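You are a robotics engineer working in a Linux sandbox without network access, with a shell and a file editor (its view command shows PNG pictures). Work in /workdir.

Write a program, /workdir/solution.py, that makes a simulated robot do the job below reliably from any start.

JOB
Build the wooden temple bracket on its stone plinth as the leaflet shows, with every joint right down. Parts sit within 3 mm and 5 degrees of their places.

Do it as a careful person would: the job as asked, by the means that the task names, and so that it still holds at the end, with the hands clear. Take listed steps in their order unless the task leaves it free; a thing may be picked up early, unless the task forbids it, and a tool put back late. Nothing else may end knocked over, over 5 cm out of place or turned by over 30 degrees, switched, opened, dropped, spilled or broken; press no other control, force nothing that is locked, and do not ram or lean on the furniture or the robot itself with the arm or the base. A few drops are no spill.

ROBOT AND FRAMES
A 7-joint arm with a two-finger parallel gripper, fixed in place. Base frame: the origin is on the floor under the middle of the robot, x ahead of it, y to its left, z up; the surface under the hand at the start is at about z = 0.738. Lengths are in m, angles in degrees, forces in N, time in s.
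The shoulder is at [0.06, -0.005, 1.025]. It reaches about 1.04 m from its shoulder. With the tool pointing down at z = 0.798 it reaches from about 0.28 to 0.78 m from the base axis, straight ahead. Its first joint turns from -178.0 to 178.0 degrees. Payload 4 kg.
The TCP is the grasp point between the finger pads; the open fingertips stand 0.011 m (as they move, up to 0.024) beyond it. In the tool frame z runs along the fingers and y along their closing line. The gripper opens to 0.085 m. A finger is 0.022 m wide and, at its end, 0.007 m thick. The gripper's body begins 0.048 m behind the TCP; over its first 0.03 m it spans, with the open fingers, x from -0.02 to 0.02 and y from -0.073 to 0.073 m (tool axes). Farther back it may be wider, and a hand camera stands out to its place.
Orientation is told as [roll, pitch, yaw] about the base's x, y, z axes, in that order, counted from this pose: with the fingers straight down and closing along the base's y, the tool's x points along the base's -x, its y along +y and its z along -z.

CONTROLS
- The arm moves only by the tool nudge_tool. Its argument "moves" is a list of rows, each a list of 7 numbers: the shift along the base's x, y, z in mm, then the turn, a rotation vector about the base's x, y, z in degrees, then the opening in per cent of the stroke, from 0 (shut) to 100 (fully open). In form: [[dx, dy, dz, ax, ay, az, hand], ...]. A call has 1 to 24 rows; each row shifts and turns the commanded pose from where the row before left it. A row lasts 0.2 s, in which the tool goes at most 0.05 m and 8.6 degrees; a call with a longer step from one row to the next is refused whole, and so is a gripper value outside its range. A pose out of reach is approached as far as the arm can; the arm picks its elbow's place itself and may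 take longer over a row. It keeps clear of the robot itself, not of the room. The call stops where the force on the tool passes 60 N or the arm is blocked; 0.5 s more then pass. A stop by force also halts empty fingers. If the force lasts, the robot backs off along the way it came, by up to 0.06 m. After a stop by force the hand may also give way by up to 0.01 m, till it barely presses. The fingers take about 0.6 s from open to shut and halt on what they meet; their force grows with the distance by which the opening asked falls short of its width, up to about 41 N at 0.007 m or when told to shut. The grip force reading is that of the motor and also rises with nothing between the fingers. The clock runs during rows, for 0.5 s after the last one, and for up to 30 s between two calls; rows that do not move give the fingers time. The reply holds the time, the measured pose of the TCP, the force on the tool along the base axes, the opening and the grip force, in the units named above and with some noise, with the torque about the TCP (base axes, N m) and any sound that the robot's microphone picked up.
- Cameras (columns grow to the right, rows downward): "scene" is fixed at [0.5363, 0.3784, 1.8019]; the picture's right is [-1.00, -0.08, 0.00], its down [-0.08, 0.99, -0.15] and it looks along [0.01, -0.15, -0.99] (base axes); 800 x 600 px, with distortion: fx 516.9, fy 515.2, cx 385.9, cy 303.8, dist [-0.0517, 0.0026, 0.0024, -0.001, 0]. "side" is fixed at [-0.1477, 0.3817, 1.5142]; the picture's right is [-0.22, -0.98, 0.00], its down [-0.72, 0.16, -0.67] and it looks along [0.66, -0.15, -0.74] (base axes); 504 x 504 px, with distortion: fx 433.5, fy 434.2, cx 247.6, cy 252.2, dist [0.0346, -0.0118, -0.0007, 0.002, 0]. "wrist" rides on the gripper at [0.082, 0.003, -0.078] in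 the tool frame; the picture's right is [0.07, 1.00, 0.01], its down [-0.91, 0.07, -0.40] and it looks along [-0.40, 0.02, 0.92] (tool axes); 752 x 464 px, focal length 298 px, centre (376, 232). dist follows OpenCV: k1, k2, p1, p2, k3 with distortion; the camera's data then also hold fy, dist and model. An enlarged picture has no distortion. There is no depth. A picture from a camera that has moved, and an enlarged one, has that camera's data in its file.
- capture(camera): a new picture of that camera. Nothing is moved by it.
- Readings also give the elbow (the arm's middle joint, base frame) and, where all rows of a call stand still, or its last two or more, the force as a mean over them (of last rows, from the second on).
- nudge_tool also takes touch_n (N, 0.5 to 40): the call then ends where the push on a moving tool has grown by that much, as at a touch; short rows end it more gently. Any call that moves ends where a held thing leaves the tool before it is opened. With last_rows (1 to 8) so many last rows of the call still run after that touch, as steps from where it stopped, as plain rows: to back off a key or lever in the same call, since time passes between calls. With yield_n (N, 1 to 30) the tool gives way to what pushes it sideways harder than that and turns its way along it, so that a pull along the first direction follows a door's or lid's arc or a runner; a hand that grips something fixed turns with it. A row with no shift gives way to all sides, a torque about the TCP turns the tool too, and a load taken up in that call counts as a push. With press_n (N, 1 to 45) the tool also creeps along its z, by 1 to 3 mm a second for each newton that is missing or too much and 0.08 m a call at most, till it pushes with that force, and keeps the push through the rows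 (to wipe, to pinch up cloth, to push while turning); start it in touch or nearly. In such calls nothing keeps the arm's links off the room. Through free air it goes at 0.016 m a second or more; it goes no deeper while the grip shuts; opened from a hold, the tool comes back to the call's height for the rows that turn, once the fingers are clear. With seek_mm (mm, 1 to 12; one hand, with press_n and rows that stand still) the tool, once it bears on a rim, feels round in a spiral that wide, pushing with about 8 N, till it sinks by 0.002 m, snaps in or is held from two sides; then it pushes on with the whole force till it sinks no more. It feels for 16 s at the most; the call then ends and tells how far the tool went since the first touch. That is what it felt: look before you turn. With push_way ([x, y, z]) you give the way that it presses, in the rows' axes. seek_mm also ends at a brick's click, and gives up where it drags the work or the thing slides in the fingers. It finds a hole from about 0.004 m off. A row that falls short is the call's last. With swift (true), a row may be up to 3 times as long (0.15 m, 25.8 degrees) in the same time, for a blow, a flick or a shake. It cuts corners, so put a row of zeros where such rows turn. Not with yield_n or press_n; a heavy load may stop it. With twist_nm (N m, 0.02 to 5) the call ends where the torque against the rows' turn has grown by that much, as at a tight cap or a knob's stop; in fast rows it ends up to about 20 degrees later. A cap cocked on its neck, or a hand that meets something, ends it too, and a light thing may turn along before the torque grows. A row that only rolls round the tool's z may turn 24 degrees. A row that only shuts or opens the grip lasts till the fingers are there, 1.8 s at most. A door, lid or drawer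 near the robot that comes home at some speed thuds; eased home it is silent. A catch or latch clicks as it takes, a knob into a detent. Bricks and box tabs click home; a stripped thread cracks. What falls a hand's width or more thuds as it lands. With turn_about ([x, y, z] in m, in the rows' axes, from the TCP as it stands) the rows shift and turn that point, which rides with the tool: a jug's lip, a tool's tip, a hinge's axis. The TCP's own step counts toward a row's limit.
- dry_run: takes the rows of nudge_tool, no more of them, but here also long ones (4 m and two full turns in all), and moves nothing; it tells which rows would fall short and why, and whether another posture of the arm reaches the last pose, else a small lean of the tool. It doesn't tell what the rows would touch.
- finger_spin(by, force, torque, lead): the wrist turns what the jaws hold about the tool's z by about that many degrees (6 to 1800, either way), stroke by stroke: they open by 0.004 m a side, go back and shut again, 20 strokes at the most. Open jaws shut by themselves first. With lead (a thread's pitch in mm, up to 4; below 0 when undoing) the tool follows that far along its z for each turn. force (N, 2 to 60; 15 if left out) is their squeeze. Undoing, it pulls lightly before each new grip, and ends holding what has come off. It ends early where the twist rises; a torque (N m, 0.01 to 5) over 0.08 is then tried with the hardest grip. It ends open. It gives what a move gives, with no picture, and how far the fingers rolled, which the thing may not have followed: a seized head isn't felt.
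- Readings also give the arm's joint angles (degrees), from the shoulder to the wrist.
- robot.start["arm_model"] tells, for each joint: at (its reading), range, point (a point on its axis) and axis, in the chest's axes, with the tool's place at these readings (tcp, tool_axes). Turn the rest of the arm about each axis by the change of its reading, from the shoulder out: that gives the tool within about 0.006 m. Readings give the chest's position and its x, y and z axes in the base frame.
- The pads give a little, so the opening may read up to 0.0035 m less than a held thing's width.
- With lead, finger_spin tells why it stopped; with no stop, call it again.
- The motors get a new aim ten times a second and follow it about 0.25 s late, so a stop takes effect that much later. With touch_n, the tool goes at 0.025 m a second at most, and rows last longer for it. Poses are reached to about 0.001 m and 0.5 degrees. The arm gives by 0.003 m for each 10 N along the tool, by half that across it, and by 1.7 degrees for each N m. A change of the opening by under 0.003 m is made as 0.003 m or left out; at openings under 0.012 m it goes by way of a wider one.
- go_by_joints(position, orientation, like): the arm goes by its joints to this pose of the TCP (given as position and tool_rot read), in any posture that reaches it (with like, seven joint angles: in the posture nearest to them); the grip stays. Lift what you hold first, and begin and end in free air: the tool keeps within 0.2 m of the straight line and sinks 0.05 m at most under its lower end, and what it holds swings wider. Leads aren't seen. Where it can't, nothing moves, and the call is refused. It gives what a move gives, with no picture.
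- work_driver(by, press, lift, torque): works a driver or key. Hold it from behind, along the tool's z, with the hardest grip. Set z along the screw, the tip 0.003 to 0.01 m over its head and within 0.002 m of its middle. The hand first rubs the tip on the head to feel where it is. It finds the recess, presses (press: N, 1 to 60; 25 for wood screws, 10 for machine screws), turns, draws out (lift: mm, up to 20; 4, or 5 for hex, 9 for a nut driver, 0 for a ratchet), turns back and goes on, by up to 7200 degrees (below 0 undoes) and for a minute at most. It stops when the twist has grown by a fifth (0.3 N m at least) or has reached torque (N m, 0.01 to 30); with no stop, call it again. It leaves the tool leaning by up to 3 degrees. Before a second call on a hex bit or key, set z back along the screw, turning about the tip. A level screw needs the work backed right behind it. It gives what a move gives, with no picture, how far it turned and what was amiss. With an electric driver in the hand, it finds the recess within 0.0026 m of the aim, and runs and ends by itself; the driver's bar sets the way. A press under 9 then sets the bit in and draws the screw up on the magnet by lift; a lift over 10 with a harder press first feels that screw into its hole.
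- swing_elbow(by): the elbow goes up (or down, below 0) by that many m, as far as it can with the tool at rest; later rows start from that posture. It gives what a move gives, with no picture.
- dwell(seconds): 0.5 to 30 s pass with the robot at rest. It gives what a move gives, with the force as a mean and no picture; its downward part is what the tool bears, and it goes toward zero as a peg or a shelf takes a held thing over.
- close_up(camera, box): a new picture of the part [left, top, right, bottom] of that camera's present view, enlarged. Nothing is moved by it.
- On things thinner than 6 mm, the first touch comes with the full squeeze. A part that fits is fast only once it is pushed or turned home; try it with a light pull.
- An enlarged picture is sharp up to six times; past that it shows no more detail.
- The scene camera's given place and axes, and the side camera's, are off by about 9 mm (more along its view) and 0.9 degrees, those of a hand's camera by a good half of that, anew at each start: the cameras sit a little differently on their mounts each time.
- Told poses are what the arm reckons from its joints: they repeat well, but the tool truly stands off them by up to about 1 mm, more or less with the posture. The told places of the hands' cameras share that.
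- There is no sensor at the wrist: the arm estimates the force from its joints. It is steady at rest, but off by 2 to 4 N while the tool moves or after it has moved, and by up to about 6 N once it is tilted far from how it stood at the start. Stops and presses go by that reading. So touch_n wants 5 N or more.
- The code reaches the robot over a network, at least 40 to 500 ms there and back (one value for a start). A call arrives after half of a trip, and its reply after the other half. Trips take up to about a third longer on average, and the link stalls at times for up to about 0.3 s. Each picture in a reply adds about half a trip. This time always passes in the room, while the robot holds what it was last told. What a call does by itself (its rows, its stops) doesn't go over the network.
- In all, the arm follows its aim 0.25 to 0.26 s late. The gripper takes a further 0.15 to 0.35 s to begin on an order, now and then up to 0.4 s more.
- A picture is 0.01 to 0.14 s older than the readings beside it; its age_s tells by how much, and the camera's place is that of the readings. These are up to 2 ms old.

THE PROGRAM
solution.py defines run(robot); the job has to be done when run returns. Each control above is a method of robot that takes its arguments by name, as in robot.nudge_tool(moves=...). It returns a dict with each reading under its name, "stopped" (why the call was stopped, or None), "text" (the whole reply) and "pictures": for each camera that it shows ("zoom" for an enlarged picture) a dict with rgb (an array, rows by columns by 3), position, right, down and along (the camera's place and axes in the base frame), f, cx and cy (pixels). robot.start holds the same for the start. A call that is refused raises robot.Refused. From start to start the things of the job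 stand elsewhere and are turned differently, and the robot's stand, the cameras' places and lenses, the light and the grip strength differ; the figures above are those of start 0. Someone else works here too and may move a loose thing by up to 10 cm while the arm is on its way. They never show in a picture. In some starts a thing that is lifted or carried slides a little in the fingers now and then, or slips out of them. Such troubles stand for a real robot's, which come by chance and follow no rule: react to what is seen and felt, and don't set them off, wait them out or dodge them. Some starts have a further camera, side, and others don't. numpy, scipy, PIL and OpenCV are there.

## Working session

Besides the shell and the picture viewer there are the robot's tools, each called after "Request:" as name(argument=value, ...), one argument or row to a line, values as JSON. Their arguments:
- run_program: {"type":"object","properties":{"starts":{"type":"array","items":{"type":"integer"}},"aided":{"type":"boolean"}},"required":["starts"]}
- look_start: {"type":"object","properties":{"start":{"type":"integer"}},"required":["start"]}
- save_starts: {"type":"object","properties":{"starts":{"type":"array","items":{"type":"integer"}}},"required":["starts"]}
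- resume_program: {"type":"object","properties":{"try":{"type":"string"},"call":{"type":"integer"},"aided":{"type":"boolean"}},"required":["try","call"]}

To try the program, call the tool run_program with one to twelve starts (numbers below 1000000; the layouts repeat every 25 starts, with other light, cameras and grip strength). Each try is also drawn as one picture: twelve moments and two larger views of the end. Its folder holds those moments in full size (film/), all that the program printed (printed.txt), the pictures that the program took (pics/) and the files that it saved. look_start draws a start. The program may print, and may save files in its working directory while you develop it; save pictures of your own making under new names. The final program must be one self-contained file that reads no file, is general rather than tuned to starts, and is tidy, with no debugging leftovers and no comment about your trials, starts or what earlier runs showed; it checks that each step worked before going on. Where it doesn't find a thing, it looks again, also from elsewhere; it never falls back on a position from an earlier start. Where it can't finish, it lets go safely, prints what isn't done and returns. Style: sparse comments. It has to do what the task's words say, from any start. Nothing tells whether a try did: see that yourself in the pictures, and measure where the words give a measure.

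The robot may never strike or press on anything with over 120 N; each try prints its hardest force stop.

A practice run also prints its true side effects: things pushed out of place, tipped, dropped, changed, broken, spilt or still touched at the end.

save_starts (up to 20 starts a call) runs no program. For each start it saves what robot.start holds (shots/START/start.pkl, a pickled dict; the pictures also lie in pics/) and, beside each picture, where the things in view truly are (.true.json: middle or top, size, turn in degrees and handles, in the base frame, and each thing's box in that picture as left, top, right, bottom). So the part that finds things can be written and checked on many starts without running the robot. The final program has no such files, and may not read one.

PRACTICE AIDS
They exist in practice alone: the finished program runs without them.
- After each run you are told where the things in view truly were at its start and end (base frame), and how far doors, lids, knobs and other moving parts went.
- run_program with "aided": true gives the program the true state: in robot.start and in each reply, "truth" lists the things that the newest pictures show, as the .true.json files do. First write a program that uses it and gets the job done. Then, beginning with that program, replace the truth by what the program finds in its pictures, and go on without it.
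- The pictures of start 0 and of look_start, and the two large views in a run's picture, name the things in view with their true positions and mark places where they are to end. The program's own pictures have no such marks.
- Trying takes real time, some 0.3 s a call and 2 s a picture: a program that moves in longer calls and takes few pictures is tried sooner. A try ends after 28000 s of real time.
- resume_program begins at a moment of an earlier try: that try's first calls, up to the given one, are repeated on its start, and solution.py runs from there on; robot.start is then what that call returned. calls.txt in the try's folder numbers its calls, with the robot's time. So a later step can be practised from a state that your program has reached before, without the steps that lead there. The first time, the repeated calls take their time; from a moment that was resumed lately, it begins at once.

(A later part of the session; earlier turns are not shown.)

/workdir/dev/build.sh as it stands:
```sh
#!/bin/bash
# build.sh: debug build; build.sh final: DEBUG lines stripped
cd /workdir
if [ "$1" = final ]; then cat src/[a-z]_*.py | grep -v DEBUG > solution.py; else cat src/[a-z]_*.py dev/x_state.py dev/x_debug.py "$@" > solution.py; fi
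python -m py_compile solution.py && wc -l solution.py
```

```bash
cd /workdir; cat src/f_site.py
```

```text
class Site:
    """What is known of the table, the loose parts and the tower."""

    def __init__(self, arm):
        self.arm, self.seats = arm, leaflet()
        self.loose, self.held, self.clutter = [], None, np.zeros((0, 3))
        self.table, self.scale, self.area = 738.0, 1.0, None
        self.hints, self.shunned, self.grey = [], [], None
        self.doubt, self.rearranged = False, True
        scene = arm.first["scene"]
        self.bearing = heading(scene.ground(scene.centre, self.table) - arm.shoulder)
        self.table_points = fan(np.r_[arm.shoulder[:2], self.table], self.bearing + span(26, 2), range(440, 700, 15))

    @property
    def plinth(self):
        return self.seats[0].part

    @property
    def tower(self):
        return [seat.part for seat in self.seats if seat.part]

    @property
    def parts(self):
        return self.tower + self.loose

    def missing(self):
        needed = collections.Counter(seat.kind for seat in self.seats if not seat.part)
        return needed - collections.Counter(part.kind for part in self.loose + [self.held] if part)

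    def space(self, without=None, also=()):
        clutter = self.clutter
        if self.missing() and self.area is not None:
            clutter = np.vstack([clutter] + [part.world(part.shape.skin[::8]) + 30 * Z for part in self.tower])
        points = [part.world(part.shape.skin) for part in self.parts + list(also) if part is not without]
        points = np.vstack([np.zeros((0, 3))] + points)
        if without:
            points = points[envelope(without.kind, 1.0).distance(without.local(points)) > 0]
        return Space(self.arm, self.table, points, clutter)

    def is_ready(self, part):
        return tilt_of(part.pose) < 3 and part.pose[2, 3] < self.table + 3

    def travel(self, goal, opening=None):
        arm, space = self.arm, self.space()
        widest = arm.opening if opening is None else max(arm.opening, opening)
        try:
            poses = space.route(arm.aim, goal, widest, self.held)
        except Trouble:
            DEBUG and DEBUG('via')
            azimuth = heading(goal[:3, 3] - arm.shoulder)
            via = pointing(fan(np.r_[arm.shoulder[:2], self.table + 290], [azimuth], [480])[0], azimuth)
            poses = space.route(arm.aim, via, widest, self.held) + space.route(via, goal, widest, self.held)
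        opens = opening is not None and opening > arm.opening + 1
        if opens and not arm.follow([poses.pop(0)]) or not arm.follow(poses, opening, rest=2):
            raise Trouble("the hand was stopped on its way")

    def lookout(self, azimuth):
        """A pose high over the table's near side from which the hand's camera looks across it."""
        azimuth += self.bearing
        out = apply(turn(azimuth * Z), X)
        place = np.r_[self.arm.shoulder[:2], self.table + 300] + 450 * out
        return about(place, turn(30 * np.cross(out, Z))) @ pointing(place, azimuth - 90, 12)

    def vantage(self, target, side, distance, slant):
        """A free pose from which the hand's camera sees the target from that side, or None."""
        eye = target + distance * apply(turn(side * Z) @ turn(slant * Y), Z)
        space = self.space()
        for twist, off in itertools.product((0, 25, -25, 180, 90, -90), (20, 33, 8)):
            tool = turn((side + 180) * Z) @ DOWN @ turn(-slant * Y) @ turn(twist * Z) @ turn(off * Y)
            tool = frame(eye - apply(tool, self.arm.camera[:3, 3])) @ tool
            if space.workable(tool, 0) is not None and not space.blocked(tool, STROKE, 18):
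                return tool
        return None

    def view_from(self, target, side, distance, slant):
        tool = self.vantage(target, side, distance, slant)
        if tool is None:
            return []
        self.travel(tool, STROKE)
        return [self.arm.picture("wrist")]

    def survey(self):
        arm, sweep = self.arm, []
        self.seats[0].part, self.loose = None, []
        arm.follow([raised(arm.aim, max(self.table + 310 - arm.aim[2, 3], 0))], STROKE)
        arm.jump(self.lookout(-50))
        for azimuth in range(-50, 51, 10):
            arm.follow([self.lookout(azimuth)], rest=2)
            sweep.append(arm.picture("wrist"))
        self.seats[0].part = find_plinth(sweep, self.table_points)
        if not self.plinth:
            raise Trouble("the plinth is not to be seen")
        self.clutter = find_clutter(sweep, self.table)
        views = sweep + self.circle_plinth()
        self.calibrate_on_plinth(views)
        self.clutter = find_clutter(sweep, self.table)
        self.grey = np.median([grey_of(view, self.table_points) for view in views], axis=0)
        self.aim_fixed_cameras()
        self.look_round()
        self.calibrate_on_parts(views)
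        self.find_front(views)
        for part in self.parts:
            self.clutter = self.clutter[(np.abs(part.local(self.clutter)) > part.shape.high + (14, 14, 45)).any(1)]
        self.clutter = crowded(self.clutter)
        self.area = Delaunay([part.centre[:2] for part in self.parts])
        for part in [part for part in self.loose if part.quality < 0.5]:
            self.lose(part)
        self.find_missing()

    def circle_plinth(self):
        centre, views = self.plinth.centre, []
        back = heading(self.arm.shoulder - centre)
        for side, distance, slant in ((-25, 290, 15), (-45, 220, 35), (-100, 230, 30), (-150, 300, 0),
                                      (-190, 220, 15), (-250, 230, 30), (-290, 300, 20), (-325, 220, 35)):
            views += self.view_from(centre, back + side, distance, slant)
        return views

    def sight_plinth(self, view, reach):
        found = plinths_in(view, grey_of(view, self.table_points), self.plinth.pose[:3, 3], reach)
        return max(found, key=lambda part: part.quality, default=None)

    def calibrate_on_plinth(self, views):
        plinth, used = self.plinth, []
        for view in views:
            if seen := self.sight_plinth(view, 45):
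                view.drift = plinth.centre - view.eye - (seen.centre - view.eye) * plinth.scale / seen.scale
                used.append(view)
        freedoms = [loose(plinth, 15, 3, 15), ScaleFreedom([plinth], 0.05),
                    MountFreedom(self.arm.mounts["wrist"], [5, 5, 7, 0.6, 0.6, 0.6])]
        fit(used, [plinth], freedoms + [DriftFreedom([view], 0.3) for view in used], rounds=(2.5, 1.5, 0.8, 0.4))
        DEBUG and DEBUG('plinth', len(used), plinth.quality, np.abs([view.drift for view in used]).max())
        if len(used) < 6 or views[-1] not in used or np.abs([view.drift for view in used]).max() > 3:
            raise Trouble("the views of the plinth don't agree")
        self.table, self.scale = plinth.pose[2, 3], plinth.scale

    def aim_fixed_cameras(self):
        self.travel(self.lookout(-45))
        view = self.arm.picture("scene")
        if seen := self.sight_plinth(view, 80):
            aim_camera(view, seen.at(nearest(alike(seen), self.plinth.pose)).bounds, self.plinth.bounds)

    def calibrate_on_parts(self, views):
        seen = {part: part.centre for part in self.parts}
        for part in self.loose:
            settle(views, part, self.parts, 9)
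        parts = [self.plinth] + [part for part in self.loose if part.quality > 0.55]
        freedoms = [Freedom(self.parts, np.eye(4), [0, 0, 3, 0, 0, 0]), ScaleFreedom(self.loose, 0.02),
                    ScaleFreedom([self.plinth], 0.02), MountFreedom(self.arm.mounts["wrist"], [3, 3, 3, 0.4, 0.4, 0.4])]
        freedoms += [loose(part, 3, 3) for part in parts] + [DriftFreedom([view], 0.15) for view in views]
        fit(views, parts, freedoms, self.parts, rounds=(1.2, 0.6, 0.4))
        self.table, self.scale = self.plinth.pose[2, 3], parts[-1].scale * 1.0025
        for part in self.parts:
            part.scale = self.scale
        aim_camera(self.arm.first["scene"], np.array([seen[p] for p in parts]), np.array([p.centre for p in parts]))
        DEBUG and DEBUG('calibrated', self.table, self.scale, np.sort([p.quality for p in self.loose]), self.missing())

    def find_front(self, views):
        """Turns the plinth's frame so that the plaque faces its -y."""
        plinth = self.plinth
        for side, slant in [(None, 0)] + list(itertools.product(range(4), (40, 30))):
            if side is not None:
                views = self.view_from(plinth.centre, heading(plinth.pose[:, 0]) + 90 * side - 90, 260, slant)
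            shares = np.nan_to_num(plaque_shares(plinth, views, self.table_points, self.loose))
            DEBUG and DEBUG('plaque', shares)
            if shares.max() > 0.6:
                plinth.pose = plinth.pose @ turn(90 * shares.argmax() * Z)
                return
        raise Trouble("the plinth's plaque is not to be seen")

    def lose(self, part):
        self.loose.remove(part)
        self.hints.append(part.centre)

    def views_of(self, centre, radius):
        """Three pictures of a place, from sides that lie far apart and have it in sight."""
        back, options, chosen, views = heading(self.arm.shoulder - centre), [], [], []
        marks = centre + box(span(radius / 3, radius / 6), span(radius / 3, radius / 6), [0])
        for side, slant in itertools.product(range(-180, 180, 30), (15, 33, 48)):
            for extra in (0, 60, 130):
                if (tool := self.vantage(centre, back + side, 165 + 0.7 * radius + extra, slant)) is not None:
                    view = self.arm.preview("wrist", tool)
                    merit = view.shows(marks, self.tower).mean() - extra / 500 - abs(slant - 33) / 70
                    options.append((merit, unit(view.eye - centre), side, tool))
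                    break
        for _ in range(min(3, len(options))):
            chosen.append(max(options, key=lambda o: o[0] + 1.5 * min([0.8] + [np.linalg.norm(o[1] - c[1]) for c in chosen])))
        for *_, tool in sorted(chosen, key=lambda option: option[2]):
            self.travel(tool, STROKE)
            views.append(self.arm.look(fan(centre, range(0, 360, 30), [radius])))
        return views

    def check_loose(self, views, centre, radius):
        for part in [part for part in self.loose if np.linalg.norm(part.centre - centre) < radius]:
            twin = part.at(part.pose)
            settle(views, twin, [p for p in self.parts if p is not part], 4)
            if twin.evidence > 30 and twin.quality < 0.7:
                DEBUG and DEBUG('gone', part.kind, twin.quality, twin.evidence)
                self.lose(part)
            elif twin.evidence > 30 and mismatch(twin, part) > 2:
                part.pose = twin.pose

    def sits(self, part, views):
        """Whether a part of the tower is there and right down."""
        twin = part.at(part.pose)
        fit(views, [twin], [loose(twin, 2, 2, 2, 2)], [p for p in self.parts if p is not part])
        DEBUG and DEBUG('sits', part.kind, twin.quality, twin.evidence, twin.centre - part.centre, (twin.bounds - part.bounds)[:, 2].max())
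        return twin.evidence < 20 or twin.quality > 0.65 and (twin.bounds - part.bounds)[:, 2].max() < 2

    def follow_plinth(self, views):
        """Finds the plinth, and what stands on it, again if it has been pushed or moved."""
        def tried(motion):
            twins = [part.at(motion @ part.pose) for part in self.tower]
            return search(views, Freedom(twins, frame(twins[0].centre), [1] * 6), [12, 12, 0, 0, 0, 6], 2.5), twins

        score, twins = tried(np.eye(4))
        DEBUG and DEBUG('follow plinth', score, twins[0].centre - self.plinth.centre)
        if score < 0.25:
            motions = [frame(shift) @ about(self.plinth.centre, turn(yaw * Z))
                       for shift in box(span(96, 24), span(96, 24), [0]) for yaw in span(36, 12)]
            _, twins = max(map(tried, motions), key=lambda result: result[0])
        axis = frame(twins[0].centre)
        fit(views, twins, [Freedom(twins, axis, [3, 3, 0, 0, 0, 2]), Freedom(twins[1:], axis, [0.5, 0.5, 0, 0, 0, 2])],
            self.loose, rounds=(2, 1, 0.4))
        DEBUG and DEBUG('  fitted', twins[0].centre - self.plinth.centre, [p.quality for p in twins], view=views, parts=twins)
        moved = twins[0].quality > 0.5 and mismatch(twins[0], self.plinth) > 3
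        if moved or mismatch(twins[0], self.plinth) < 4:
            for part, twin in list(zip(self.tower, twins))[0 if moved else 1:]:
                part.pose = twin.pose

    def check_tower(self):
        """Strikes those parts off the tower, from the top down, that no longer sit in their places."""
        top = max(part.bounds[:, 2].max() for part in self.tower)
        views = self.views_of(np.r_[self.plinth.centre[:2], 0.3 * self.table + 0.7 * top], 145)
        self.follow_plinth(views)
        self.doubt = False
        for seat in self.seats[:0:-1]:
            if seat.part and not any(upper.part and seat in dict(upper.joints) for upper in self.seats):
                if not self.sits(seat.part, views):
                    self.hints.append(seat.part.centre)
                    seat.part = None
        return views

    def wanted(self, colour):
        return [kind for kind in self.missing() if SHAPES[kind].colour == colour]

    def strays(self, views, colour, centre, radius):
        low, high = np.maximum(centre - radius, (-np.inf, -np.inf, self.table + 2)), centre + radius
        found = lumps(views, self.grey, colour, low, high, self.parts)
        clutter = cKDTree(self.clutter)
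        return sorted((lump for lump in found if np.median(clutter.query(lump)[0]) > 15),
                      key=lambda lump: np.linalg.norm(lump.mean(0) - centre) - 25 * np.log(len(lump)))

    def take_in(self, part):
        """Adds a part to the loose ones, laid square on the table where it very nearly is so."""
        up = part.pose[:3, np.abs(part.pose[2, :3]).argmax()]
        attitude = turn_between(up * np.sign(up[2]), Z) @ frame(axes=part.pose[:3, :3])
        square = laid(part.kind, self.scale, attitude, np.r_[part.centre[:2], self.table])
        self.rearranged = True
        self.loose.append(square if mismatch(part, square) < 1.8 else part)
        DEBUG and DEBUG('FOUND', part.kind, part.centre, part.quality, tilt_of(part.pose), mismatch(part, square))

    def examine(self, point):
        """Looks round a place for the parts that are missing."""
        centre = np.r_[point[:2], self.table + 40]
        views = self.views_of(centre, 200)
        self.check_loose(views, centre, 220)
        if np.linalg.norm(centre - self.plinth.centre) < 220:
            views += self.check_tower()
        for colour in HUES:
            for lump in self.strays(views, colour, centre, 220)[:3] if self.wanted(colour) else []:
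                if self.wanted(colour):
                    radius = max(SHAPES[kind].radius for kind in self.wanted(colour)) + 30
                    self.examine_closely(colour, lump.mean(0), radius)

    def examine_closely(self, colour, centre, radius):
        views = self.views_of(centre, radius)
        while self.wanted(colour) and (found := self.strays(views, colour, centre, radius + 10)):
            part = recognise(views, self.grey, found[0], self.wanted(colour), self.scale, self.table, self.parts)
            if not part:
                return
            self.take_in(part)

    def find_missing(self):
        visited = []
        for wide in (False, True):
            if wide and self.missing():
                self.hints = self.look_round()[:4] + [self.plinth.centre]
            while self.hints and self.missing():
                point = self.hints.pop(0)
                if all(np.linalg.norm((point - other)[:2]) > 45 for other in visited):
                    DEBUG and DEBUG('examine', point, list(self.missing()))
                    visited.append(point)
                    self.examine(point)
        self.hints = []

    def look_round(self):
        """Looks from above, with the arm to either side; gives places where missing parts may be, the likeliest first."""
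        side = np.copysign(45, heading(self.arm.pose[:3, 3] - self.arm.shoulder) - self.bearing)
        first, places = self.plan(self.arm.first["scene"]), []
        for azimuth in (side, -side):
            self.travel(self.lookout(azimuth), STROKE)
            plan = self.look_from_above()
            for colour in filter(self.wanted, HUES):
                for patch in plan.patches(colour):
                    place, old = plan.place(patch.mean(0)), first.masks[colour][tuple(patch.T[::-1])].mean()
                    places.append((np.linalg.norm(place - self.plinth.centre) + 500 * old, place))
            if not self.missing():
                break
        return [place for _, place in sorted(places, key=lambda p: p[0]) if np.hypot(*place[:2]) < 1050]

    def plan(self, view):
        return Plan(view, grey_of(view, self.table_points), self.plinth.pose[:3, 3] + 14 * Z, 620, self.parts, self.clutter)

    def look_from_above(self):
        whole, tiles = self.arm.picture("scene"), {}
        size = whole.size // 4

        def close_views(points):
            pixels = whole.project(points)
            low, high = np.clip([(pixels.min(0) - 4) // size, (pixels.max(0) + 4) // size], 0, 3)
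            cells = list(itertools.product(*(range(int(a), int(b) + 1) for a, b in zip(low, high))))
            for cell in cells:
                if cell not in tiles:
                    tiles[cell] = self.arm.picture("scene", np.r_[size * cell, size * cell + size])
            return [tiles[cell] for cell in cells]

        plan = self.plan(whole)
        if self.area is None:
            found = identify(plan, close_views, self.missing(), self.scale, self.table, self.parts)
            for part in sorted(found, key=lambda p: -p.quality):
                if part.kind in self.missing():
                    DEBUG and DEBUG('found', part.kind, part.centre, part.quality)
                    self.loose.append(part)
        return plan
```

```bash
cd /workdir; cat src/g_build.py src/z_run.py
```

```text
HOVER, DRAW = 24.0, 130.0


def sweep(tool):
    """The shift by which a hand that has tipped a bar on its edge pushes it over."""
    return -24 * unit(tool[:3, 2] * (1, 1, 0)) * (abs(tool[2, 1]) > 0.4)


class Builder(Site):
    def nominal(self, seat):
        pose = seat.model.pose
        return Part(seat.kind, self.plinth.pose @ frame(self.scale * pose[:3, 3], pose[:3, :3]), self.scale)

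    def target(self, seat):
        """Where a part must go to meet the parts below as they really sit, as square as their play allows."""
        part = self.nominal(seat)
        points = self.plinth.world([point for _, point in seat.joints])
        motions = [lower.part.pose @ inverse(self.nominal(lower).pose) for lower, _ in seat.joints]
        shifts = np.array([apply(motion, point) - point for motion, point in zip(motions, points)])
        levers = (points - points.mean(0)) * (1, 1, 0)
        if np.abs(levers).max() > 20:
            yaw = np.degrees(np.cross(levers, shifts)[:, 2].sum() / (levers ** 2).sum())
            play = 0.0 if "beam" in seat.kind else 0.3
        else:
            yaw, play = np.mean([turn_of(motion)[2] for motion in motions]), 2.0
        yaw -= np.clip(yaw, -play, play)
        return part.at(frame(shifts.mean(0)) @ about(points.mean(0), turn(yaw * Z)) @ part.pose)

    def placing(self, space, held, width, seat):
        """The least cost of seating a part that is held so, and the part's pose for it."""
        options = []
        for pose in alike(self.nominal(seat)):
            tool = pose @ inverse(held)
            lean = space.workable(tool, seat.entry + 4, 8) if tool[2, 2] < -0.65 else None
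            if lean is not None and not space.blocked(self.arm.leaned(tool, 8), width + 7, 1.2):
                options.append((0.6 * lean + (abs(self.arm.posture(self.arm.leaned(tool, 8))[1]) / 300) ** 2, pose))
        return min(options, key=lambda option: option[0], default=None)

    def picking(self, space, grasp):
        """The further cost of taking a part so, or None if the hand can't. From under the eaves it draws it out."""
        tool, load = grasp.tool, grasp.part.at(grasp.hold)
        if space.sunk(tool, grasp.width + 4, 0.5) or space.workable(tool, grasp.depth + HOVER) is None:
            return None
        cost = 3 * sum(np.abs(apply(tool - other, box([0], (0, 50), (0, -50)))).max() < 20 for other in self.shunned)
        grasp.way, grasp.gap = Z, space.room(tool, grasp.width, load, 500 * Z)
        if grasp.gap:
            return cost + 8 / grasp.gap ** 2
        grasp.way = -tool[:3, 2]
        out = grasp.backed(DRAW)
        if grasp.way[2] > 0.97 or space.workable(out, 30) is None or space.blocked(out, grasp.width + 14, 3, load):
            return None
        grasp.gap = space.room(tool, grasp.width, load, DRAW * grasp.way)
        return grasp.gap and cost + 3 + 8 / grasp.gap ** 2

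    def plan_direct(self, part, seat, instead=None, also=()):
        space, later = self.space(instead or part), self.space(instead or part, also)

        def judge(grasp):
            cost = self.picking(later, grasp)
            placing = cost and self.placing(space, grasp.hold, grasp.width, seat)
            return placing and (cost + placing[0], placing[1])

        return cheapest([grasp for grasp in grasps(part) if grasp.hold[2, 2] < -0.65], judge)

    def free_spots(self, space, grasp, attitude):
        """Places on the table where a part can be set down from this grasp, the nearest first."""
        kind, centre, opening = grasp.part.kind, self.plinth.pose[:3, 3], grasp.width + 4
        if space.sunk(laid(kind, self.scale, attitude, centre).pose @ inverse(grasp.hold), opening, 1.5):
            return
        spots = centre + box(span(400, 20), span(400, 20), [0])
        away, out = np.linalg.norm(spots - centre, axis=1), np.linalg.norm((spots - self.arm.shoulder)[:, :2], axis=1)
        room = cKDTree(space.points[:, :2]).query(spots[:, :2])[0]
        costs = np.linalg.norm(spots - grasp.part.centre, axis=1) + 0.3 * away + 0.7 * np.abs(out - 560)
        costs -= 5 * np.minimum(room, grasp.part.radius + 40)
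        good = (self.area.find_simplex(spots[:, :2]) >= 0) & (away > 170) & (out < 740) & (room > 24)
        for spot in spots[good][np.argsort(costs[good])][:60]:
            for yaw in sorted(span(165, 15), key=abs):
                part = laid(kind, self.scale, turn(yaw * Z) @ attitude, spot)
                tool = part.pose @ inverse(grasp.hold)
                poses = [tool, frame(sweep(tool)) @ tool] if sweep(tool).any() else [tool]
                if (all(space.workable(pose, 40) is not None for pose in poses)
                        and not space.passage(envelope(kind, self.scale), part.pose, 14, 500 * Z)
                        and not any(space.blocked(raised(pose, 4), opening, 5) for pose in poses)):
                    yield part

    def plan_staging(self, part, also=()):
        """A grasp and a place on the table where the part lies more upright, or can be taken better."""
        space = self.space(part)
        seat = next(seat for seat in self.seats if seat.kind == part.kind and not seat.part)

        def rights(grasp):
            there = laid(part.kind, self.scale, grasp.attitudes()[0], self.plinth.pose[:3, 3])
            return (tilt_of(there.pose) < tilt_of(grasp.part.pose) - 20 and self.picking(space, grasp)
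                    and not space.sunk(there.pose @ inverse(grasp.hold), grasp.width + 4, 1.5))

        def handy(there):
            if self.is_ready(there):
                return self.plan_direct(there, seat, part, also)[1]
            return abs(wrap(tilt_of(there.pose), 90)) > 20 or any(map(rights, grasps(there)))

        def judge(grasp):
            if cost := self.picking(space, grasp):
                for attitude in grasp.attitudes():
                    for there in filter(handy, itertools.islice(self.free_spots(space, grasp, attitude), 0, 60, 5)):
                        return cost + (tilt_of(attitude) - tilt_of(grasp.attitudes()[0])) / 4, there
            return None

        options = [grasp for grasp in grasps(part) if grasp.attitudes()]
        for grasp in options:
            grasp.cost += tilt_of(grasp.attitudes()[0]) / 4
        return cheapest(options, judge)

    def locate(self, part):
        """Looks closely at a loose part."""
        view = self.arm.look(part.bounds, border=22)
        twin, others = part.at(part.pose), [p for p in self.parts if p is not part]
        search([view], loose(twin, 1, 1), [7, 7, 0, 0, 0, 3 if part.shape.is_bar else 10], 1.2, others)
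        fit([view], [twin], [loose(twin, 3, 5, 0.5, 0.1)], others)
        DEBUG and DEBUG('locate', part.kind, twin.centre - part.centre, twin.quality, view=view, parts=[twin])
        if twin.quality < 0.7:
            raise Trouble(f"the {part.kind} is not where it was")
        part.pose = twin.pose

    def see_held(self, view, others=()):
        """Measures how the part sits in the fingers."""
        tool, held = self.arm.pose, self.held
        if self.arm.opening < 4:
            raise Trouble(f"the {held.kind} has slipped out")
        pads = tool @ frame((fingertip(self.arm.opening) - 7) * Z)
        spin = 4 if held.kind == "column" else 0
        trials = []
        for reach, pitch in ((1.5, 0), (9, 0), (9, -9), (9, 9), (12, -20), (12, 20)):
            part = held.at(pads @ turn(pitch * Y) @ inverse(pads) @ tool @ held.pose)
            search([view], Freedom([part], pads, [1] * 6), [reach, 1, reach, 0, min(reach, 6), 0], reach / 9 + 0.6, others)
            fit([view], [part], [Freedom([part], pads, [1, 0.5, 1, 0.15, 1, 0.25]),
                                 Freedom([part], part.pose, [0, 0, 0, 0, 0, spin])], others)
            trials.append(part)
            if part.quality > 0.8:
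                break
        part = max(trials, key=lambda p: p.quality + 0.05 * (p is trials[0]))
        DEBUG and DEBUG('held', (inverse(tool) @ part.pose)[:3, 3] - held.pose[:3, 3], turn_of(inverse(tool) @ part.pose @ inverse(held.pose)), [p.quality for p in trials], view=view if len(trials) > 1 else None, parts=[part])
        if part.quality < 0.55:
            raise Trouble(f"the {held.kind} does not sit right in the fingers")
        held.pose = inverse(tool) @ part.pose
        return part

    def pick(self, grasp):
        arm, part = self.arm, grasp.part
        hover = grasp.depth + HOVER
        clear = DRAW if grasp.way[2] < 1 else hover
        self.travel(grasp.backed(clear), grasp.width + 2 * grasp.gap)
        try:
            if clear > hover:
                arm.home_in(grasp.backed(hover), 2, pace=15)
            self.locate(part)
            arm.home_in(grasp.backed(grasp.depth + 8), 0.8)
            if not arm.follow([grasp.tool], pace=4, touch_n=9):
                raise Trouble(f"the fingers met something at the {part.kind}")
            arm.grip(0)
            DEBUG and DEBUG('gripped', arm.opening, grasp.width, arm.force)
            if not -4.5 < arm.opening - grasp.width < 2:
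                arm.grip(max(arm.opening, grasp.width) + 2 * grasp.gap)
                raise Trouble(f"the fingers missed the {part.kind}")
        except Trouble:
            self.lose(part)
            self.shunned.append(grasp.tool)
            arm.follow([grasp.backed(clear)], pace=15)
            raise
        self.loose.remove(part)
        self.held, self.width = part.at(grasp.hold), arm.opening
        if not arm.follow([grasp.backed(14 if self.is_ready(part) and clear == hover else clear)], pace=7):
            raise Trouble(f"the {part.kind} did not come up")

    def rise(self, height, pace):
        poses = [self.arm.leaned(raised(self.arm.aim, z), 25) for z in np.linspace(0, height, 6)[1:]]
        self.arm.follow([pose for pose in poses if pose is not None], pace=pace, rest=1)

    def set_down(self, there):
        arm, tool = self.arm, there.pose @ inverse(self.held.pose)
        self.travel(raised(tool, 22))
        with contextlib.suppress(Trouble):
            self.see_held(arm.look(self.held.at(arm.pose @ self.held.pose).bounds), self.parts)
        tool, space = there.pose @ inverse(self.held.pose), self.space()
        if arm.opening < 4 or space.workable(tool, 22) is None or space.blocked(tool, self.width + 4, -1):
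            raise Trouble(f"the {there.kind} has slid in the fingers")
        arm.home_in(raised(tool, 14), 1.5)
        arm.follow([tool], pace=2, rest=1, touch_n=7)
        arm.grip(arm.opening + (4 if sweep(tool).any() else 10))
        self.held = None
        if sweep(tool).any():
            arm.follow([frame(sweep(tool)) @ arm.aim], pace=2, touch_n=9)
        self.rise(35, 10)
        self.loose.append(there)
        if not self.is_ready(there):
            self.lose(there)

    def see_tower(self, view, parts, others=()):
        """Brings the woodwork as a whole, and the given parts of it, into line with a picture."""
        upper, axis = self.tower[1:] or self.tower, frame(self.plinth.centre)
        others = [*others, *(part for part in self.parts if part not in upper)]
        twins = {part: part.at(part.pose) for part in upper}
        group = list(twins.values())
        search([view], Freedom(group, axis, [1] * 6), [2, 2, 0, 0, 0, 0], 0.7, others)
        freedoms = [Freedom(group, axis, [0.7, 0.7, 0, 0, 0, 0.05 if self.plinth in upper else 0.5])]
        freedoms += [loose(twins[p], 0.3, 0.5 if p.shape.is_bar else 1.5) for p in parts if p is not self.plinth]
        fit([view], group, freedoms, others)
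        quality = np.average([p.quality for p in group], weights=[p.evidence + 1e-6 for p in group])
        DEBUG and DEBUG('tower', group[0].centre - upper[0].centre, quality, [twins[p].quality for p in parts if p in upper], view=view, parts=group + others)
        if quality < 0.55 or any(twins[p].quality < 0.45 and twins[p].evidence > 25 for p in parts if p in upper):
            self.doubt = True
            raise Trouble("the tower is not as it was")
        for part, twin in twins.items():
            part.pose = twin.pose

    def sight(self, seat, with_tower=True):
        """Sees the held part and its seat in one picture; gives the part."""
        part = self.held.at(self.arm.pose @ self.held.pose)
        view = self.arm.look(np.vstack([part.bounds, self.nominal(seat).bounds]), border=8 if part.shape.is_bar else 22)
        part = self.see_held(view, self.tower)
        if with_tower:
            self.see_tower(view, [lower.part for lower, _ in seat.joints], [part])
        DEBUG and DEBUG('  sight', (lambda T: (T[:3, 3], turn_of(T)))(inverse(nearest(alike(self.target(seat)), part.pose)) @ part.pose), 'F', self.arm.force)
        return part

    def goal(self, seat):
        """The target, turned that way round which suits the present hold."""
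        placing = self.placing(self.space(), self.held.pose, self.width, seat)
        if not placing:
            raise Trouble(f"the {seat.kind} can't be seated as it is held")
        return self.held.at(nearest(alike(self.target(seat)), placing[1]))

    def over(self, pose, height):
        tool = self.arm.leaned(raised(pose @ inverse(self.held.pose), height), 15, pose[:3, 3] + height * Z)
        if tool is None:
            raise Trouble("the seat is out of reach")
        return tool

    def approach(self, seat):
        """Comes over the seat; a broad part stays a little back, so that the camera sees the tenon."""
        goal, space = self.goal(seat), self.space()
        tool = self.over(goal.pose, seat.entry * self.scale + 16)
        back = frame(-(goal.shape.high[0] + 8) * unit(tool[:3, 0] * (1, 1, 0))) @ tool
        if seat.step <= 3 and space.workable(back, 0) is not None and not space.blocked(back, self.width, 3, self.held):
            tool = back
        self.travel(tool)
        self.sight(seat)

    def lower(self, seat, offset):
        """One try at the joint, that far off its middle; tells whether the part went right down."""
        arm, entry = self.arm, seat.entry * self.scale
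        for _ in range(3):
            goal, before = self.goal(seat), self.held.bounds
            start = goal.pose @ frame(np.r_[offset, 0])
            arm.follow([self.over(start, entry + 8)], pace=15)
            arm.home_in(self.over(start, entry + 3), 0.6)
            self.sight(seat, with_tower=False)
            if np.abs(apply(arm.pose, self.held.bounds) - apply(arm.pose, before)).max(0) @ (1, 1, 0.4) < 1:
                break
        # Once in, the part eases the joints below towards the middle of their play.
        nominal, play = self.nominal(seat), 0.3 if seat.step <= 5 else 2.5 if seat.kind == "green beam" else 0.8
        end = between(goal.pose, nearest(alike(nominal), goal.pose), play / max(mismatch(goal, nominal), play))
        heights = np.linspace(entry + 2, 0, int(entry / 1.5) + 3)
        arm.follow([self.over(between(start, end, max(1 - height / 4, 0)), height) for height in heights],
                   touch_n=8 if seat.model.pose[:2, 3].any() else 14, rest=1)
        part = self.sight(seat, with_tower=False)
        return part.centre[2] - goal.centre[2] < 2

    def insert(self, seat):
        arm = self.arm
        for offset in 0.8 * np.array([(0, 0), (0, 0), (1, 0), (-1, 0), (0, 1), (0, -1)]):
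            self.approach(seat)
            if self.lower(seat, offset):
                break
            DEBUG and DEBUG('TROUBLE', 'retry', seat.kind)
            self.rise(seat.entry + 8, 4)
        else:
            raise Trouble(f"the {seat.kind} does not go down")
        arm.grip(arm.opening + 7)
        self.held, seat.part = None, self.target(seat)
        self.rise(32, 10)
        self.check_seat(seat)

    def check_seat(self, seat):
        part = seat.part
        view = self.arm.look(part.bounds, border=8 if part.shape.is_bar else 25)
        self.see_tower(view, [part] + [lower.part for lower, _ in seat.joints])
        DEBUG and DEBUG('SEATED', seat.kind, self.nominal(seat).local(part.pose[:3, 3]), turn_of(inverse(self.nominal(seat).pose) @ part.pose)[2])
        if not self.sits(part, [view]):
            self.doubt = True
            raise Trouble(f"the {seat.kind} does not sit right")

    def candidates(self, kind):
        return sorted((part for part in self.loose if part.kind == kind),
                      key=lambda part: np.linalg.norm((part.centre - self.plinth.centre)[:2]))

    def make_room(self):
        """Moves a part aside that the growing tower would shut in; tells whether there was one."""
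        later = [seat for seat in self.seats if not seat.part]
        for k, seat in list(enumerate(later))[1:]:
            also = [self.nominal(other) for other in later[:k]]
            for part in self.candidates(seat.kind)[sum(p.kind == seat.kind for p in also):][:1]:
                space = self.space(part, also)
                if not any(self.picking(space, grasp) and grasp.way[2] == 1 for grasp in grasps(part)):
                    DEBUG and DEBUG('=== make room', part.kind)
                    if self.stage(part, also):
                        return True
        self.rearranged = False
        return False

    def stage(self, part, also=()):
        _, grasp, there = self.plan_staging(part, also)
        DEBUG and DEBUG('=== staging', part.kind, part.centre, tilt_of(part.pose), grasp and (there.centre, tilt_of(there.pose), grasp.gap, grasp.depth, 180 - tilt_of(grasp.tool), grasp.way))
        if grasp:
            self.pick(grasp)
            self.set_down(there)
        return bool(grasp)

    def plan_drag(self, part):
        space = self.space(part)
        spots = part.world(part.shape.spots[0][1])
        top = np.r_[part.centre[:2], spots[np.linalg.norm((spots - part.centre)[:, :2], axis=1) < 16, 2].max()]
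        inward = heading(self.arm.shoulder - top)
        tools = [pointing(top, inward + 180 + yaw, pitch) @ frame((11 * (pitch > 0), 0, -fingertip(0)))
                 for pitch in (0, 20, 40, 55) for yaw in sorted(span(150, 30), key=abs)]
        tools = [tool for tool in tools if space.workable(tool, 30) is not None and not space.blocked(tool, 0, 1)]
        for length, way in itertools.product((35, 70, 120), sorted(span(165, 15), key=abs)):
            shift = fan(np.zeros(3), [inward + way], [length])[0]
            there = part.at(frame(shift) @ part.pose)
            if abs(way) > 45 and self.area.find_simplex(there.centre[:2]) < 0:
                continue
            if space.passage(envelope(part.kind, part.scale), part.pose, -2, shift):
                continue
            for tool in tools:
                if space.workable(frame(shift) @ tool, 30) is not None and not space.blocked(tool, 0, 1, ray=shift):
                    if any(self.picking(space, grasp) for grasp in grasps(there)):
                        return tool, shift
                    break
        return None

    def drag(self, part):
        """Draws a part that can't be gripped into the open, with the shut fingers on its top."""
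        arm, plan = self.arm, self.plan_drag(part)
        DEBUG and DEBUG('=== drag', part.kind, part.centre, plan and (180 - tilt_of(plan[0]), plan[1]))
        if plan:
            tool, shift = plan
            self.travel(raised(tool, 25), 0)
            arm.follow([raised(tool, -6)], pace=3, touch_n=7)
            arm.follow([frame(shift) @ arm.aim], pace=5, press_n=8, push_way=[0, 0, -1])
            arm.aim = arm.pose
            self.rise(30, 10)
            self.lose(part)
        return bool(plan)

    def handle(self, part, seat):
        """Seats a part, or else brings it a step nearer to that; tells whether there was a way."""
        grasp = part.kind == seat.kind and self.plan_direct(part, seat)[1]
        if not grasp:
            return self.stage(part)
        DEBUG and DEBUG('=== plan', seat.kind, part.centre, (grasp.gap, grasp.depth, 180 - tilt_of(grasp.hold), grasp.hold[:3, 3]))
        self.pick(grasp)
        self.insert(seat)
        return True

    def work_towards(self, seat):
        wanted = self.candidates(seat.kind)
        fallen = sorted((part for part in self.loose if not self.is_ready(part)), key=lambda part: -part.centre[2])
        neighbours = (other for part in wanted for other in self.loose if gap_between(part, other) < 16)
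        if not (any(self.handle(part, seat) for part in fallen)
                or self.rearranged and self.make_room()
                or any(self.handle(part, seat) for part in wanted if part not in fallen)
                or any(self.stage(other) for other in neighbours if other not in wanted + fallen)
                or any(self.drag(part) for part in wanted + fallen)):
            for part in wanted:
                self.lose(part)
            self.hints.append(self.plinth.centre)
            raise Trouble(f"no {seat.kind} can be {'got at' if wanted else 'found'}")

    def put_aside(self):
        grasp = Grasp(self.held.at(self.arm.pose @ self.held.pose), self.arm.pose, self.width, 0, 0)
        for attitude in grasp.attitudes():
            for there in self.free_spots(self.space(), grasp, attitude):
                return self.set_down(there)
        raise Trouble(f"there is no room to put the {self.held.kind} down")

    def free_hand(self):
        if self.held:
            self.arm.follow([], rest=4)
            DEBUG and DEBUG('opening', self.arm.opening, self.width, self.arm.pose[:3, 3])
            if self.arm.opening > 4:
                return self.put_aside()
            self.hints.append(apply(self.arm.pose, self.held.centre))
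            self.held = None

    def recover(self):
        self.free_hand()
        if self.doubt:
            self.check_tower()
        if self.hints:
            self.find_missing()

    def inspect(self):
        """Looks the whole tower over. If it stands askew, the last beam is seated anew, which squares it."""
        self.check_tower()
        strays = [np.linalg.norm(seat.part.centre - self.nominal(seat).centre) for seat in self.seats if seat.part]
        DEBUG and DEBUG('INSPECT', np.array(strays))
        if len(strays) == len(self.seats) and max(strays) > 2.4:
            self.loose.append(self.seats[-1].part)
            self.seats[-1].part = None

    def withdraw(self):
        arm = self.arm
        for _ in range(2):
            with contextlib.suppress(Trouble, arm.robot.Refused):
                self.free_hand()
        if self.held:
            arm.follow([raised(arm.aim, self.table - arm.aim[2, 3])], pace=5, touch_n=7)
            arm.grip(arm.opening + 10)
            self.held = None
            self.rise(60, 10)
        with contextlib.suppress(Trouble, arm.robot.Refused):
            self.travel(self.lookout(45), STROKE)

    def build(self):
        tallest, stalled, inspections, reason = 0, 0, 0, None
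        while stalled < 14:
            DEBUG and DEBUG('state', self)
            seat = next((seat for seat in self.seats if not seat.part), None)
            try:
                if self.area is None:
                    self.survey()
                elif self.held or self.doubt or self.hints:
                    self.recover()
                elif seat:
                    self.work_towards(seat)
                else:
                    inspections += 1
                    if inspections <= 3:
                        self.inspect()
                    if len(self.tower) == len(self.seats):
                        break
            except (Trouble, self.arm.robot.Refused) as trouble:
                DEBUG and DEBUG('TROUBLE', seat and seat.kind, trouble)
                reason = trouble
            stalled = 0 if len(self.tower) > tallest else stalled + 0.5
            tallest = max(tallest, len(self.tower))
        DEBUG and DEBUG('state', self)
        self.withdraw()
        DEBUG and DEBUG('END', sum(not seat.part for seat in self.seats))
        if left := [f"{seat.kind} (step {seat.step})" for seat in self.seats if not seat.part]:
            print(f"Not done: {', '.join(left)}. The last trouble: {reason}.")


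def run(robot):
    Builder(Arm(robot)).build()
```

```bash
cd /workdir; cat dev/x_state.py dev/x_debug.py dev/resume.sh dev/lib.py dev/ed.py dev/calls.py dev/mont.py
```

```text
import pickle, time, traceback, io
class _P(pickle.Pickler):
    def persistent_id(self, o):
        if isinstance(o, Shape): return ('shape', [k for k, v in SHAPES.items() if v is o][0])
        if isinstance(o, type) and globals().get(o.__name__) is o and o.__module__ == Part.__module__: return ('class', o.__name__)
        if isinstance(o, View): return ('none', 0)
        if isinstance(o, Arm): return ('none', 0)
class _U(pickle.Unpickler):
    def persistent_load(self, p):
        return SHAPES[p[1]] if p[0] == 'shape' else globals()[p[1]] if p[0] == 'class' else None
def dump_state(b):
    f = io.BytesIO(); a = b.arm
    _P(f).dump((b.__dict__, {k: v for k, v in a.__dict__.items() if k not in ('robot', 'first', 'mounts')}, {k: m.error for k, m in a.mounts.items()}))
    return f.getvalue()
def load_state(folder, call, robot=None):
    start, log, states = pickle.load(open(folder + '/log.pkl', 'rb'))
    class Fake: pass
    fake = Fake(); fake.start = start
    b = Builder(Arm(fake)); b.arm.robot = robot
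    call = max(k for k in states if k <= call)
    d, a, m = _U(io.BytesIO(states[call])).load()
    d.pop('arm'); b.__dict__.update(d); b.arm.__dict__.update(a)
    for k in m: b.arm.mounts[k].error = m[k]
    b.call = call
    return b
np.set_printoptions(precision=2, suppress=True, linewidth=200)
_t0 = time.time(); _summary = []; _states = {}; RESUME = None; STOP = 99
class _Spy:
    def __init__(self, robot):
        self.robot, self.start, self.Refused, self.n, self.log, self.truth, self.t = robot, robot.start, robot.Refused, 0, [], None, 0
    def __getattr__(self, name):
        def call(**kw):
            self.n += 1
            try:
                r = getattr(self.robot, name)(**kw)
            except self.Refused as e:
                self.log.append((name, kw, str(e))); DEBUG('REFUSED', str(e)); raise
            self.log.append((name, kw, {k: ({c: {a: b for a, b in p.items() if a != 'rgb'} for c, p in v.items()} if k == 'pictures' else v) for k, v in r.items()}))
            self.truth = r.get('truth') or self.truth; self.t = r.get('time_s', self.t)
            for line in r['text'].splitlines():
                if any(w in line for w in ('sound', 'reach', 'heard', 'short')): DEBUG('!!', line)
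            return r
        return call
def _fmt(a):
    if isinstance(a, (float, np.floating)): return '%.2f' % a
    if isinstance(a, (list, tuple)): return '(' + ' '.join(map(_fmt, a)) + ')'
    return str(a)
def DEBUG(tag, *a, view=None, parts=()):
    if tag == 'identify': return
    if tag == 'state':
        _states[_spy.n] = dump_state(a[0])
        if len(a[0].tower) >= STOP: raise StopIteration
        return
    line = ' '.join(['%3d %4.0f %4.0f' % (_spy.n, _spy.t, time.time() - _t0), tag, *map(_fmt, a)])
    open('debug.txt', 'a').write(line + '\n')
    if tag in ('TROUBLE', 'END'): _summary.append(line[:4] + line[14:100].replace('TROUBLE', ''))
    for k, view in enumerate([] if view is None else view if isinstance(view, list) else [view]):
        im = view.rgb[..., ::-1].copy()
        for t in trace_all([view], parts, (), 2):
            g, tr = t.match(t.part.world(t.points), 0.3)
            for p, q in zip(t.origin, tr):
                cv2.circle(im, tuple(int(x) for x in p * 16), 12, (255, 255, 0) if q > 0.25 else (255, 0, 255), -1, cv2.LINE_AA, 4)
        cv2.imwrite('v%03d_%s%s.jpg' % (_spy.n, tag.strip(), k or ''), im)
_run = run
def run(robot):
    global _spy
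    _spy = _Spy(robot)
    try:
        if RESUME:
            folder, call = RESUME
            _spy.start, log, _ = pickle.load(open(folder + '/log.pkl', 'rb'))
            _spy.log, _spy.n = log[:call], call
            b = load_state(folder, call, _spy); assert b.call == call
            b.build()
        else:
            _run(_spy)
    except StopIteration: pass
    except Exception:
        DEBUG('CRASH', traceback.format_exc()); _summary.append(traceback.format_exc()[-200:])
    print('\n'.join(_summary[:3] + _summary[3:][-4:]))
    pickle.dump((_spy.start, _spy.log, _states), open('log.pkl', 'wb'))
#!/bin/bash
# resume.sh FOLDER CALL [STOP] [extra files]
cd /workdir; echo "RESUME=('/workdir/runs/$1',$2); STOP=${3:-99}" > /tmp/resume.py; shift; shift; shift; dev/build.sh /tmp/resume.py "$@"
import glob,json,sys,os,pickle,time
sys.path.insert(0,'/workdir/dev')
from mont import mont
exec(compile(''.join(open(f).read() for f in sorted(glob.glob('/workdir/src/[a-y]_*.py'))),'/tmp/all.py','exec'))
open('/tmp/all.py','w').write(''.join(open(f).read() for f in sorted(glob.glob('/workdir/src/[a-y]_*.py'))))
np.set_printoptions(precision=2,suppress=True,linewidth=200)
def load(path):
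    p=json.load(open(path[:-4]+'.json')); p['rgb']=cv2.imread(path)[...,::-1].copy(); return p
def draw(view,parts,k=1,others=()):
    im=cv2.resize(view.rgb[...,::-1],None,fx=k,fy=k,interpolation=cv2.INTER_CUBIC)
    for t in trace_all([view],parts,others,2):
        g,tr=t.match(t.part.world(t.points),0.3)
        for p,q in zip(t.origin,tr):
            cv2.circle(im,tuple(int(x) for x in ((p+0.5)*k-0.5)*16),12,(255,255,0) if q>0.25 else (255,0,255),-1,cv2.LINE_AA,4)
    return im
NAMES={'stone plinth':'plinth','round column':'column'}
def truth(i):
    th={}
    for f in glob.glob(f'/workdir/shots/{i}/pics/*.true.json'):
        for t in json.load(open(f))['things']: th[(t['name'],tuple(t['centre']))]=t
    th=list(th.values()); s=[t for t in th if t['name']=='long green arm'][0]['size'][0]/.194
    return [Part(NAMES.get(t['name'],t['name']),frame([1000*t['centre'][0],1000*t['centre'][1],1000*t['foot_top_z'][0]])@turn(t['yaw']*Z),s) for t in th]
class FakeRobot:
    def __init__(s,start): s.start=start
def survey_data(i):
    d=sorted(glob.glob(f'/workdir/runs/00[78]_start{i}'))[-1]
    st,log=pickle.load(open(d+'/log.pkl','rb'))
    arm=Arm(FakeRobot(st)); files=[f for f in sorted(glob.glob(d+'/pics/*.png')) if '/000_' not in f]
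    assert len(files)==len(log)
    V={}
    for f,l in zip(files,log):
        arm.pose,arm.opening,arm.elbow=l['pose'],l['opening'],l['elbow']
        v=arm.view('scene' if l['tag'] in('scene','tile') else 'wrist',load(f)); v.name=f.split('/')[-1][:3]
        V.setdefault(l['tag'],[]).append(v)
    return arm,V
SETS=[0,1,4,6,7,9,12,13,16,22]
class End(Exception): pass
class Replay:
    class Refused(Exception): pass
    def __init__(s,d,last=None):
        s.d=d if d.startswith('/') else '/workdir/runs/'+d
        s.start,s.log=pickle.load(open(s.d+'/log.pkl','rb'))[:2]; s.n=0; s.last=last or len(s.log)
        s.files=iter([f for f in sorted(glob.glob(s.d+'/pics/*.png'),key=lambda f:int(f.split('/')[-1].split('_')[0])) if '/000_' not in f])
    def __getattr__(s,name):
        def call(**kw):
            if s.n>=s.last: raise End()
            nm,k,r=s.log[s.n]; s.n+=1
            if nm!=name: raise End(f'diverged at {s.n}: {nm} vs {name}')
            if isinstance(r,str): raise s.Refused(r)
            r=dict(r); r['pictures']={c:dict(p,rgb=cv2.imread(next(s.files))[...,::-1].copy()) for c,p in r.get('pictures',{}).items()}
            return r
        return call
exec(open('/workdir/dev/x_state.py').read())
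def folder(tag):
    r,_,s=str(tag).partition(':'); return sorted(glob.glob(f'/workdir/runs/{int(r):03d}_start{s or "*"}'))[0]
def state(tag,call):
    d=folder(tag); R=Replay(d); b=load_state(d,call,R); R.n=b.call
    files=list(R.files); later=sum(len(r.get('pictures',{})) for _,_,r in R.log[b.call:] if not isinstance(r,str))
    R.files=iter(files[len(files)-later:]); return b
import glob
def rep(a,b,n=1):
    hits=[f for f in sorted(glob.glob('/workdir/src/*.py')) if a in open(f).read()]
    assert len(hits)==1,(hits,a)
    s=open(hits[0]).read(); assert s.count(a)==n,(s.count(a),a)
    open(hits[0],'w').write(s.replace(a,b))
def redef(name,new):
    """replace a def (any indent) by name"""
    import re
    hits=[]
    for f in sorted(glob.glob('/workdir/src/*.py')):
        L=open(f).read().split('\n')
        for i,l in enumerate(L):
            if re.match(r'\s*(def|class) '+name+r'[(:]',l): hits.append((f,L,i))
    assert len(hits)==1,(name,len(hits))
    f,L,i=hits[0]; ind=len(L[i])-len(L[i].lstrip()); j=i+1
    while j<len(L) and (not L[j].strip() or len(L[j])-len(L[j].lstrip())>ind): j+=1
    while not L[j-1].strip(): j-=1
    if not new:
        while j<len(L)-1 and not L[j].strip(): j+=1
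    open(f,'w').write('\n'.join(L[:i]+(new.strip('\n').split('\n') if new else [])+L[j:]))
import sys
exec(open('/workdir/dev/lib.py').read())
st,log=pickle.load(open(glob.glob(f'/workdir/runs/{sys.argv[1]}*')[0]+'/log.pkl','rb'))[:2]
a,b=int(sys.argv[2]),int(sys.argv[3])
def pose(p,r): return frame(1000*np.array(p),Rotation.from_euler('xyz',r,degrees=True).as_matrix())@DOWN
aim=pose(st['position'],st['tool_rot'])
np.set_printoptions(precision=1)
for i,(n,kw,r) in enumerate(log,1):
    if isinstance(r,str):
        if a<=i<=b: print(i,n,'REFUSED',r)
        continue
    if n=='go_by_joints': aim=pose(kw['position'],kw['orientation'])
    elif n=='nudge_tool':
        for m in kw['moves']: aim=frame(aim[:3,3]+m[:3],(turn(m[3:6])@aim)[:3,:3])
    else: continue
    P=pose(r['position'],r['tool_rot'])
    if a<=i<=b: print(i,n[:5],len(kw.get('moves',[])),'t',r['time_s'],P[:3,3],'err',P[:3,3]-aim[:3,3],turn_of(P@inverse(aim)),'F',r['ft_force'],'o',r['opening'],r['grip_force'],np.array(r['joint angles']).round().astype(int),(r['stopped'] or '')[:60], [l for l in r['text'].splitlines() if l.split(':')[0] not in r and not l.startswith('stopped')] if len(sys.argv)>4 else '')
    if r['stopped']: aim=P
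import sys,cv2,numpy as np
def mont(files,out,cols=2,w=752,label=True):
    ims=[]
    for f in files:
        im=cv2.imread(f) if isinstance(f,str) else f
        h=int(w*464/752); k=min(w/im.shape[1],h/im.shape[0])
        im=cv2.resize(im,None,fx=k,fy=k,interpolation=cv2.INTER_AREA)
        c=np.zeros((h,w,3),np.uint8); c[:min(h,im.shape[0]),:min(w,im.shape[1])]=im[:h,:w]
        if label and isinstance(f,str): cv2.putText(c,f.split('/')[-1][:-4],(4,14),0,0.45,(0,255,255),1)
        ims.append(c)
    while len(ims)%cols: ims.append(np.zeros_like(ims[0]))
    cv2.imwrite(out,np.vstack([np.hstack(ims[i:i+cols]) for i in range(0,len(ims),cols)]))
if __name__=='__main__':
    mont(sys.argv[3:],'/tmp/m.png',int(sys.argv[1]),int(sys.argv[2]))
```

```bash
cd /workdir; dev/build.sh; df -h /workdir | tail -1; du -sh runs
```

```text
2153 solution.py
/dev/vda        252G  2.7G   79G   4% /
1.1G	runs
```

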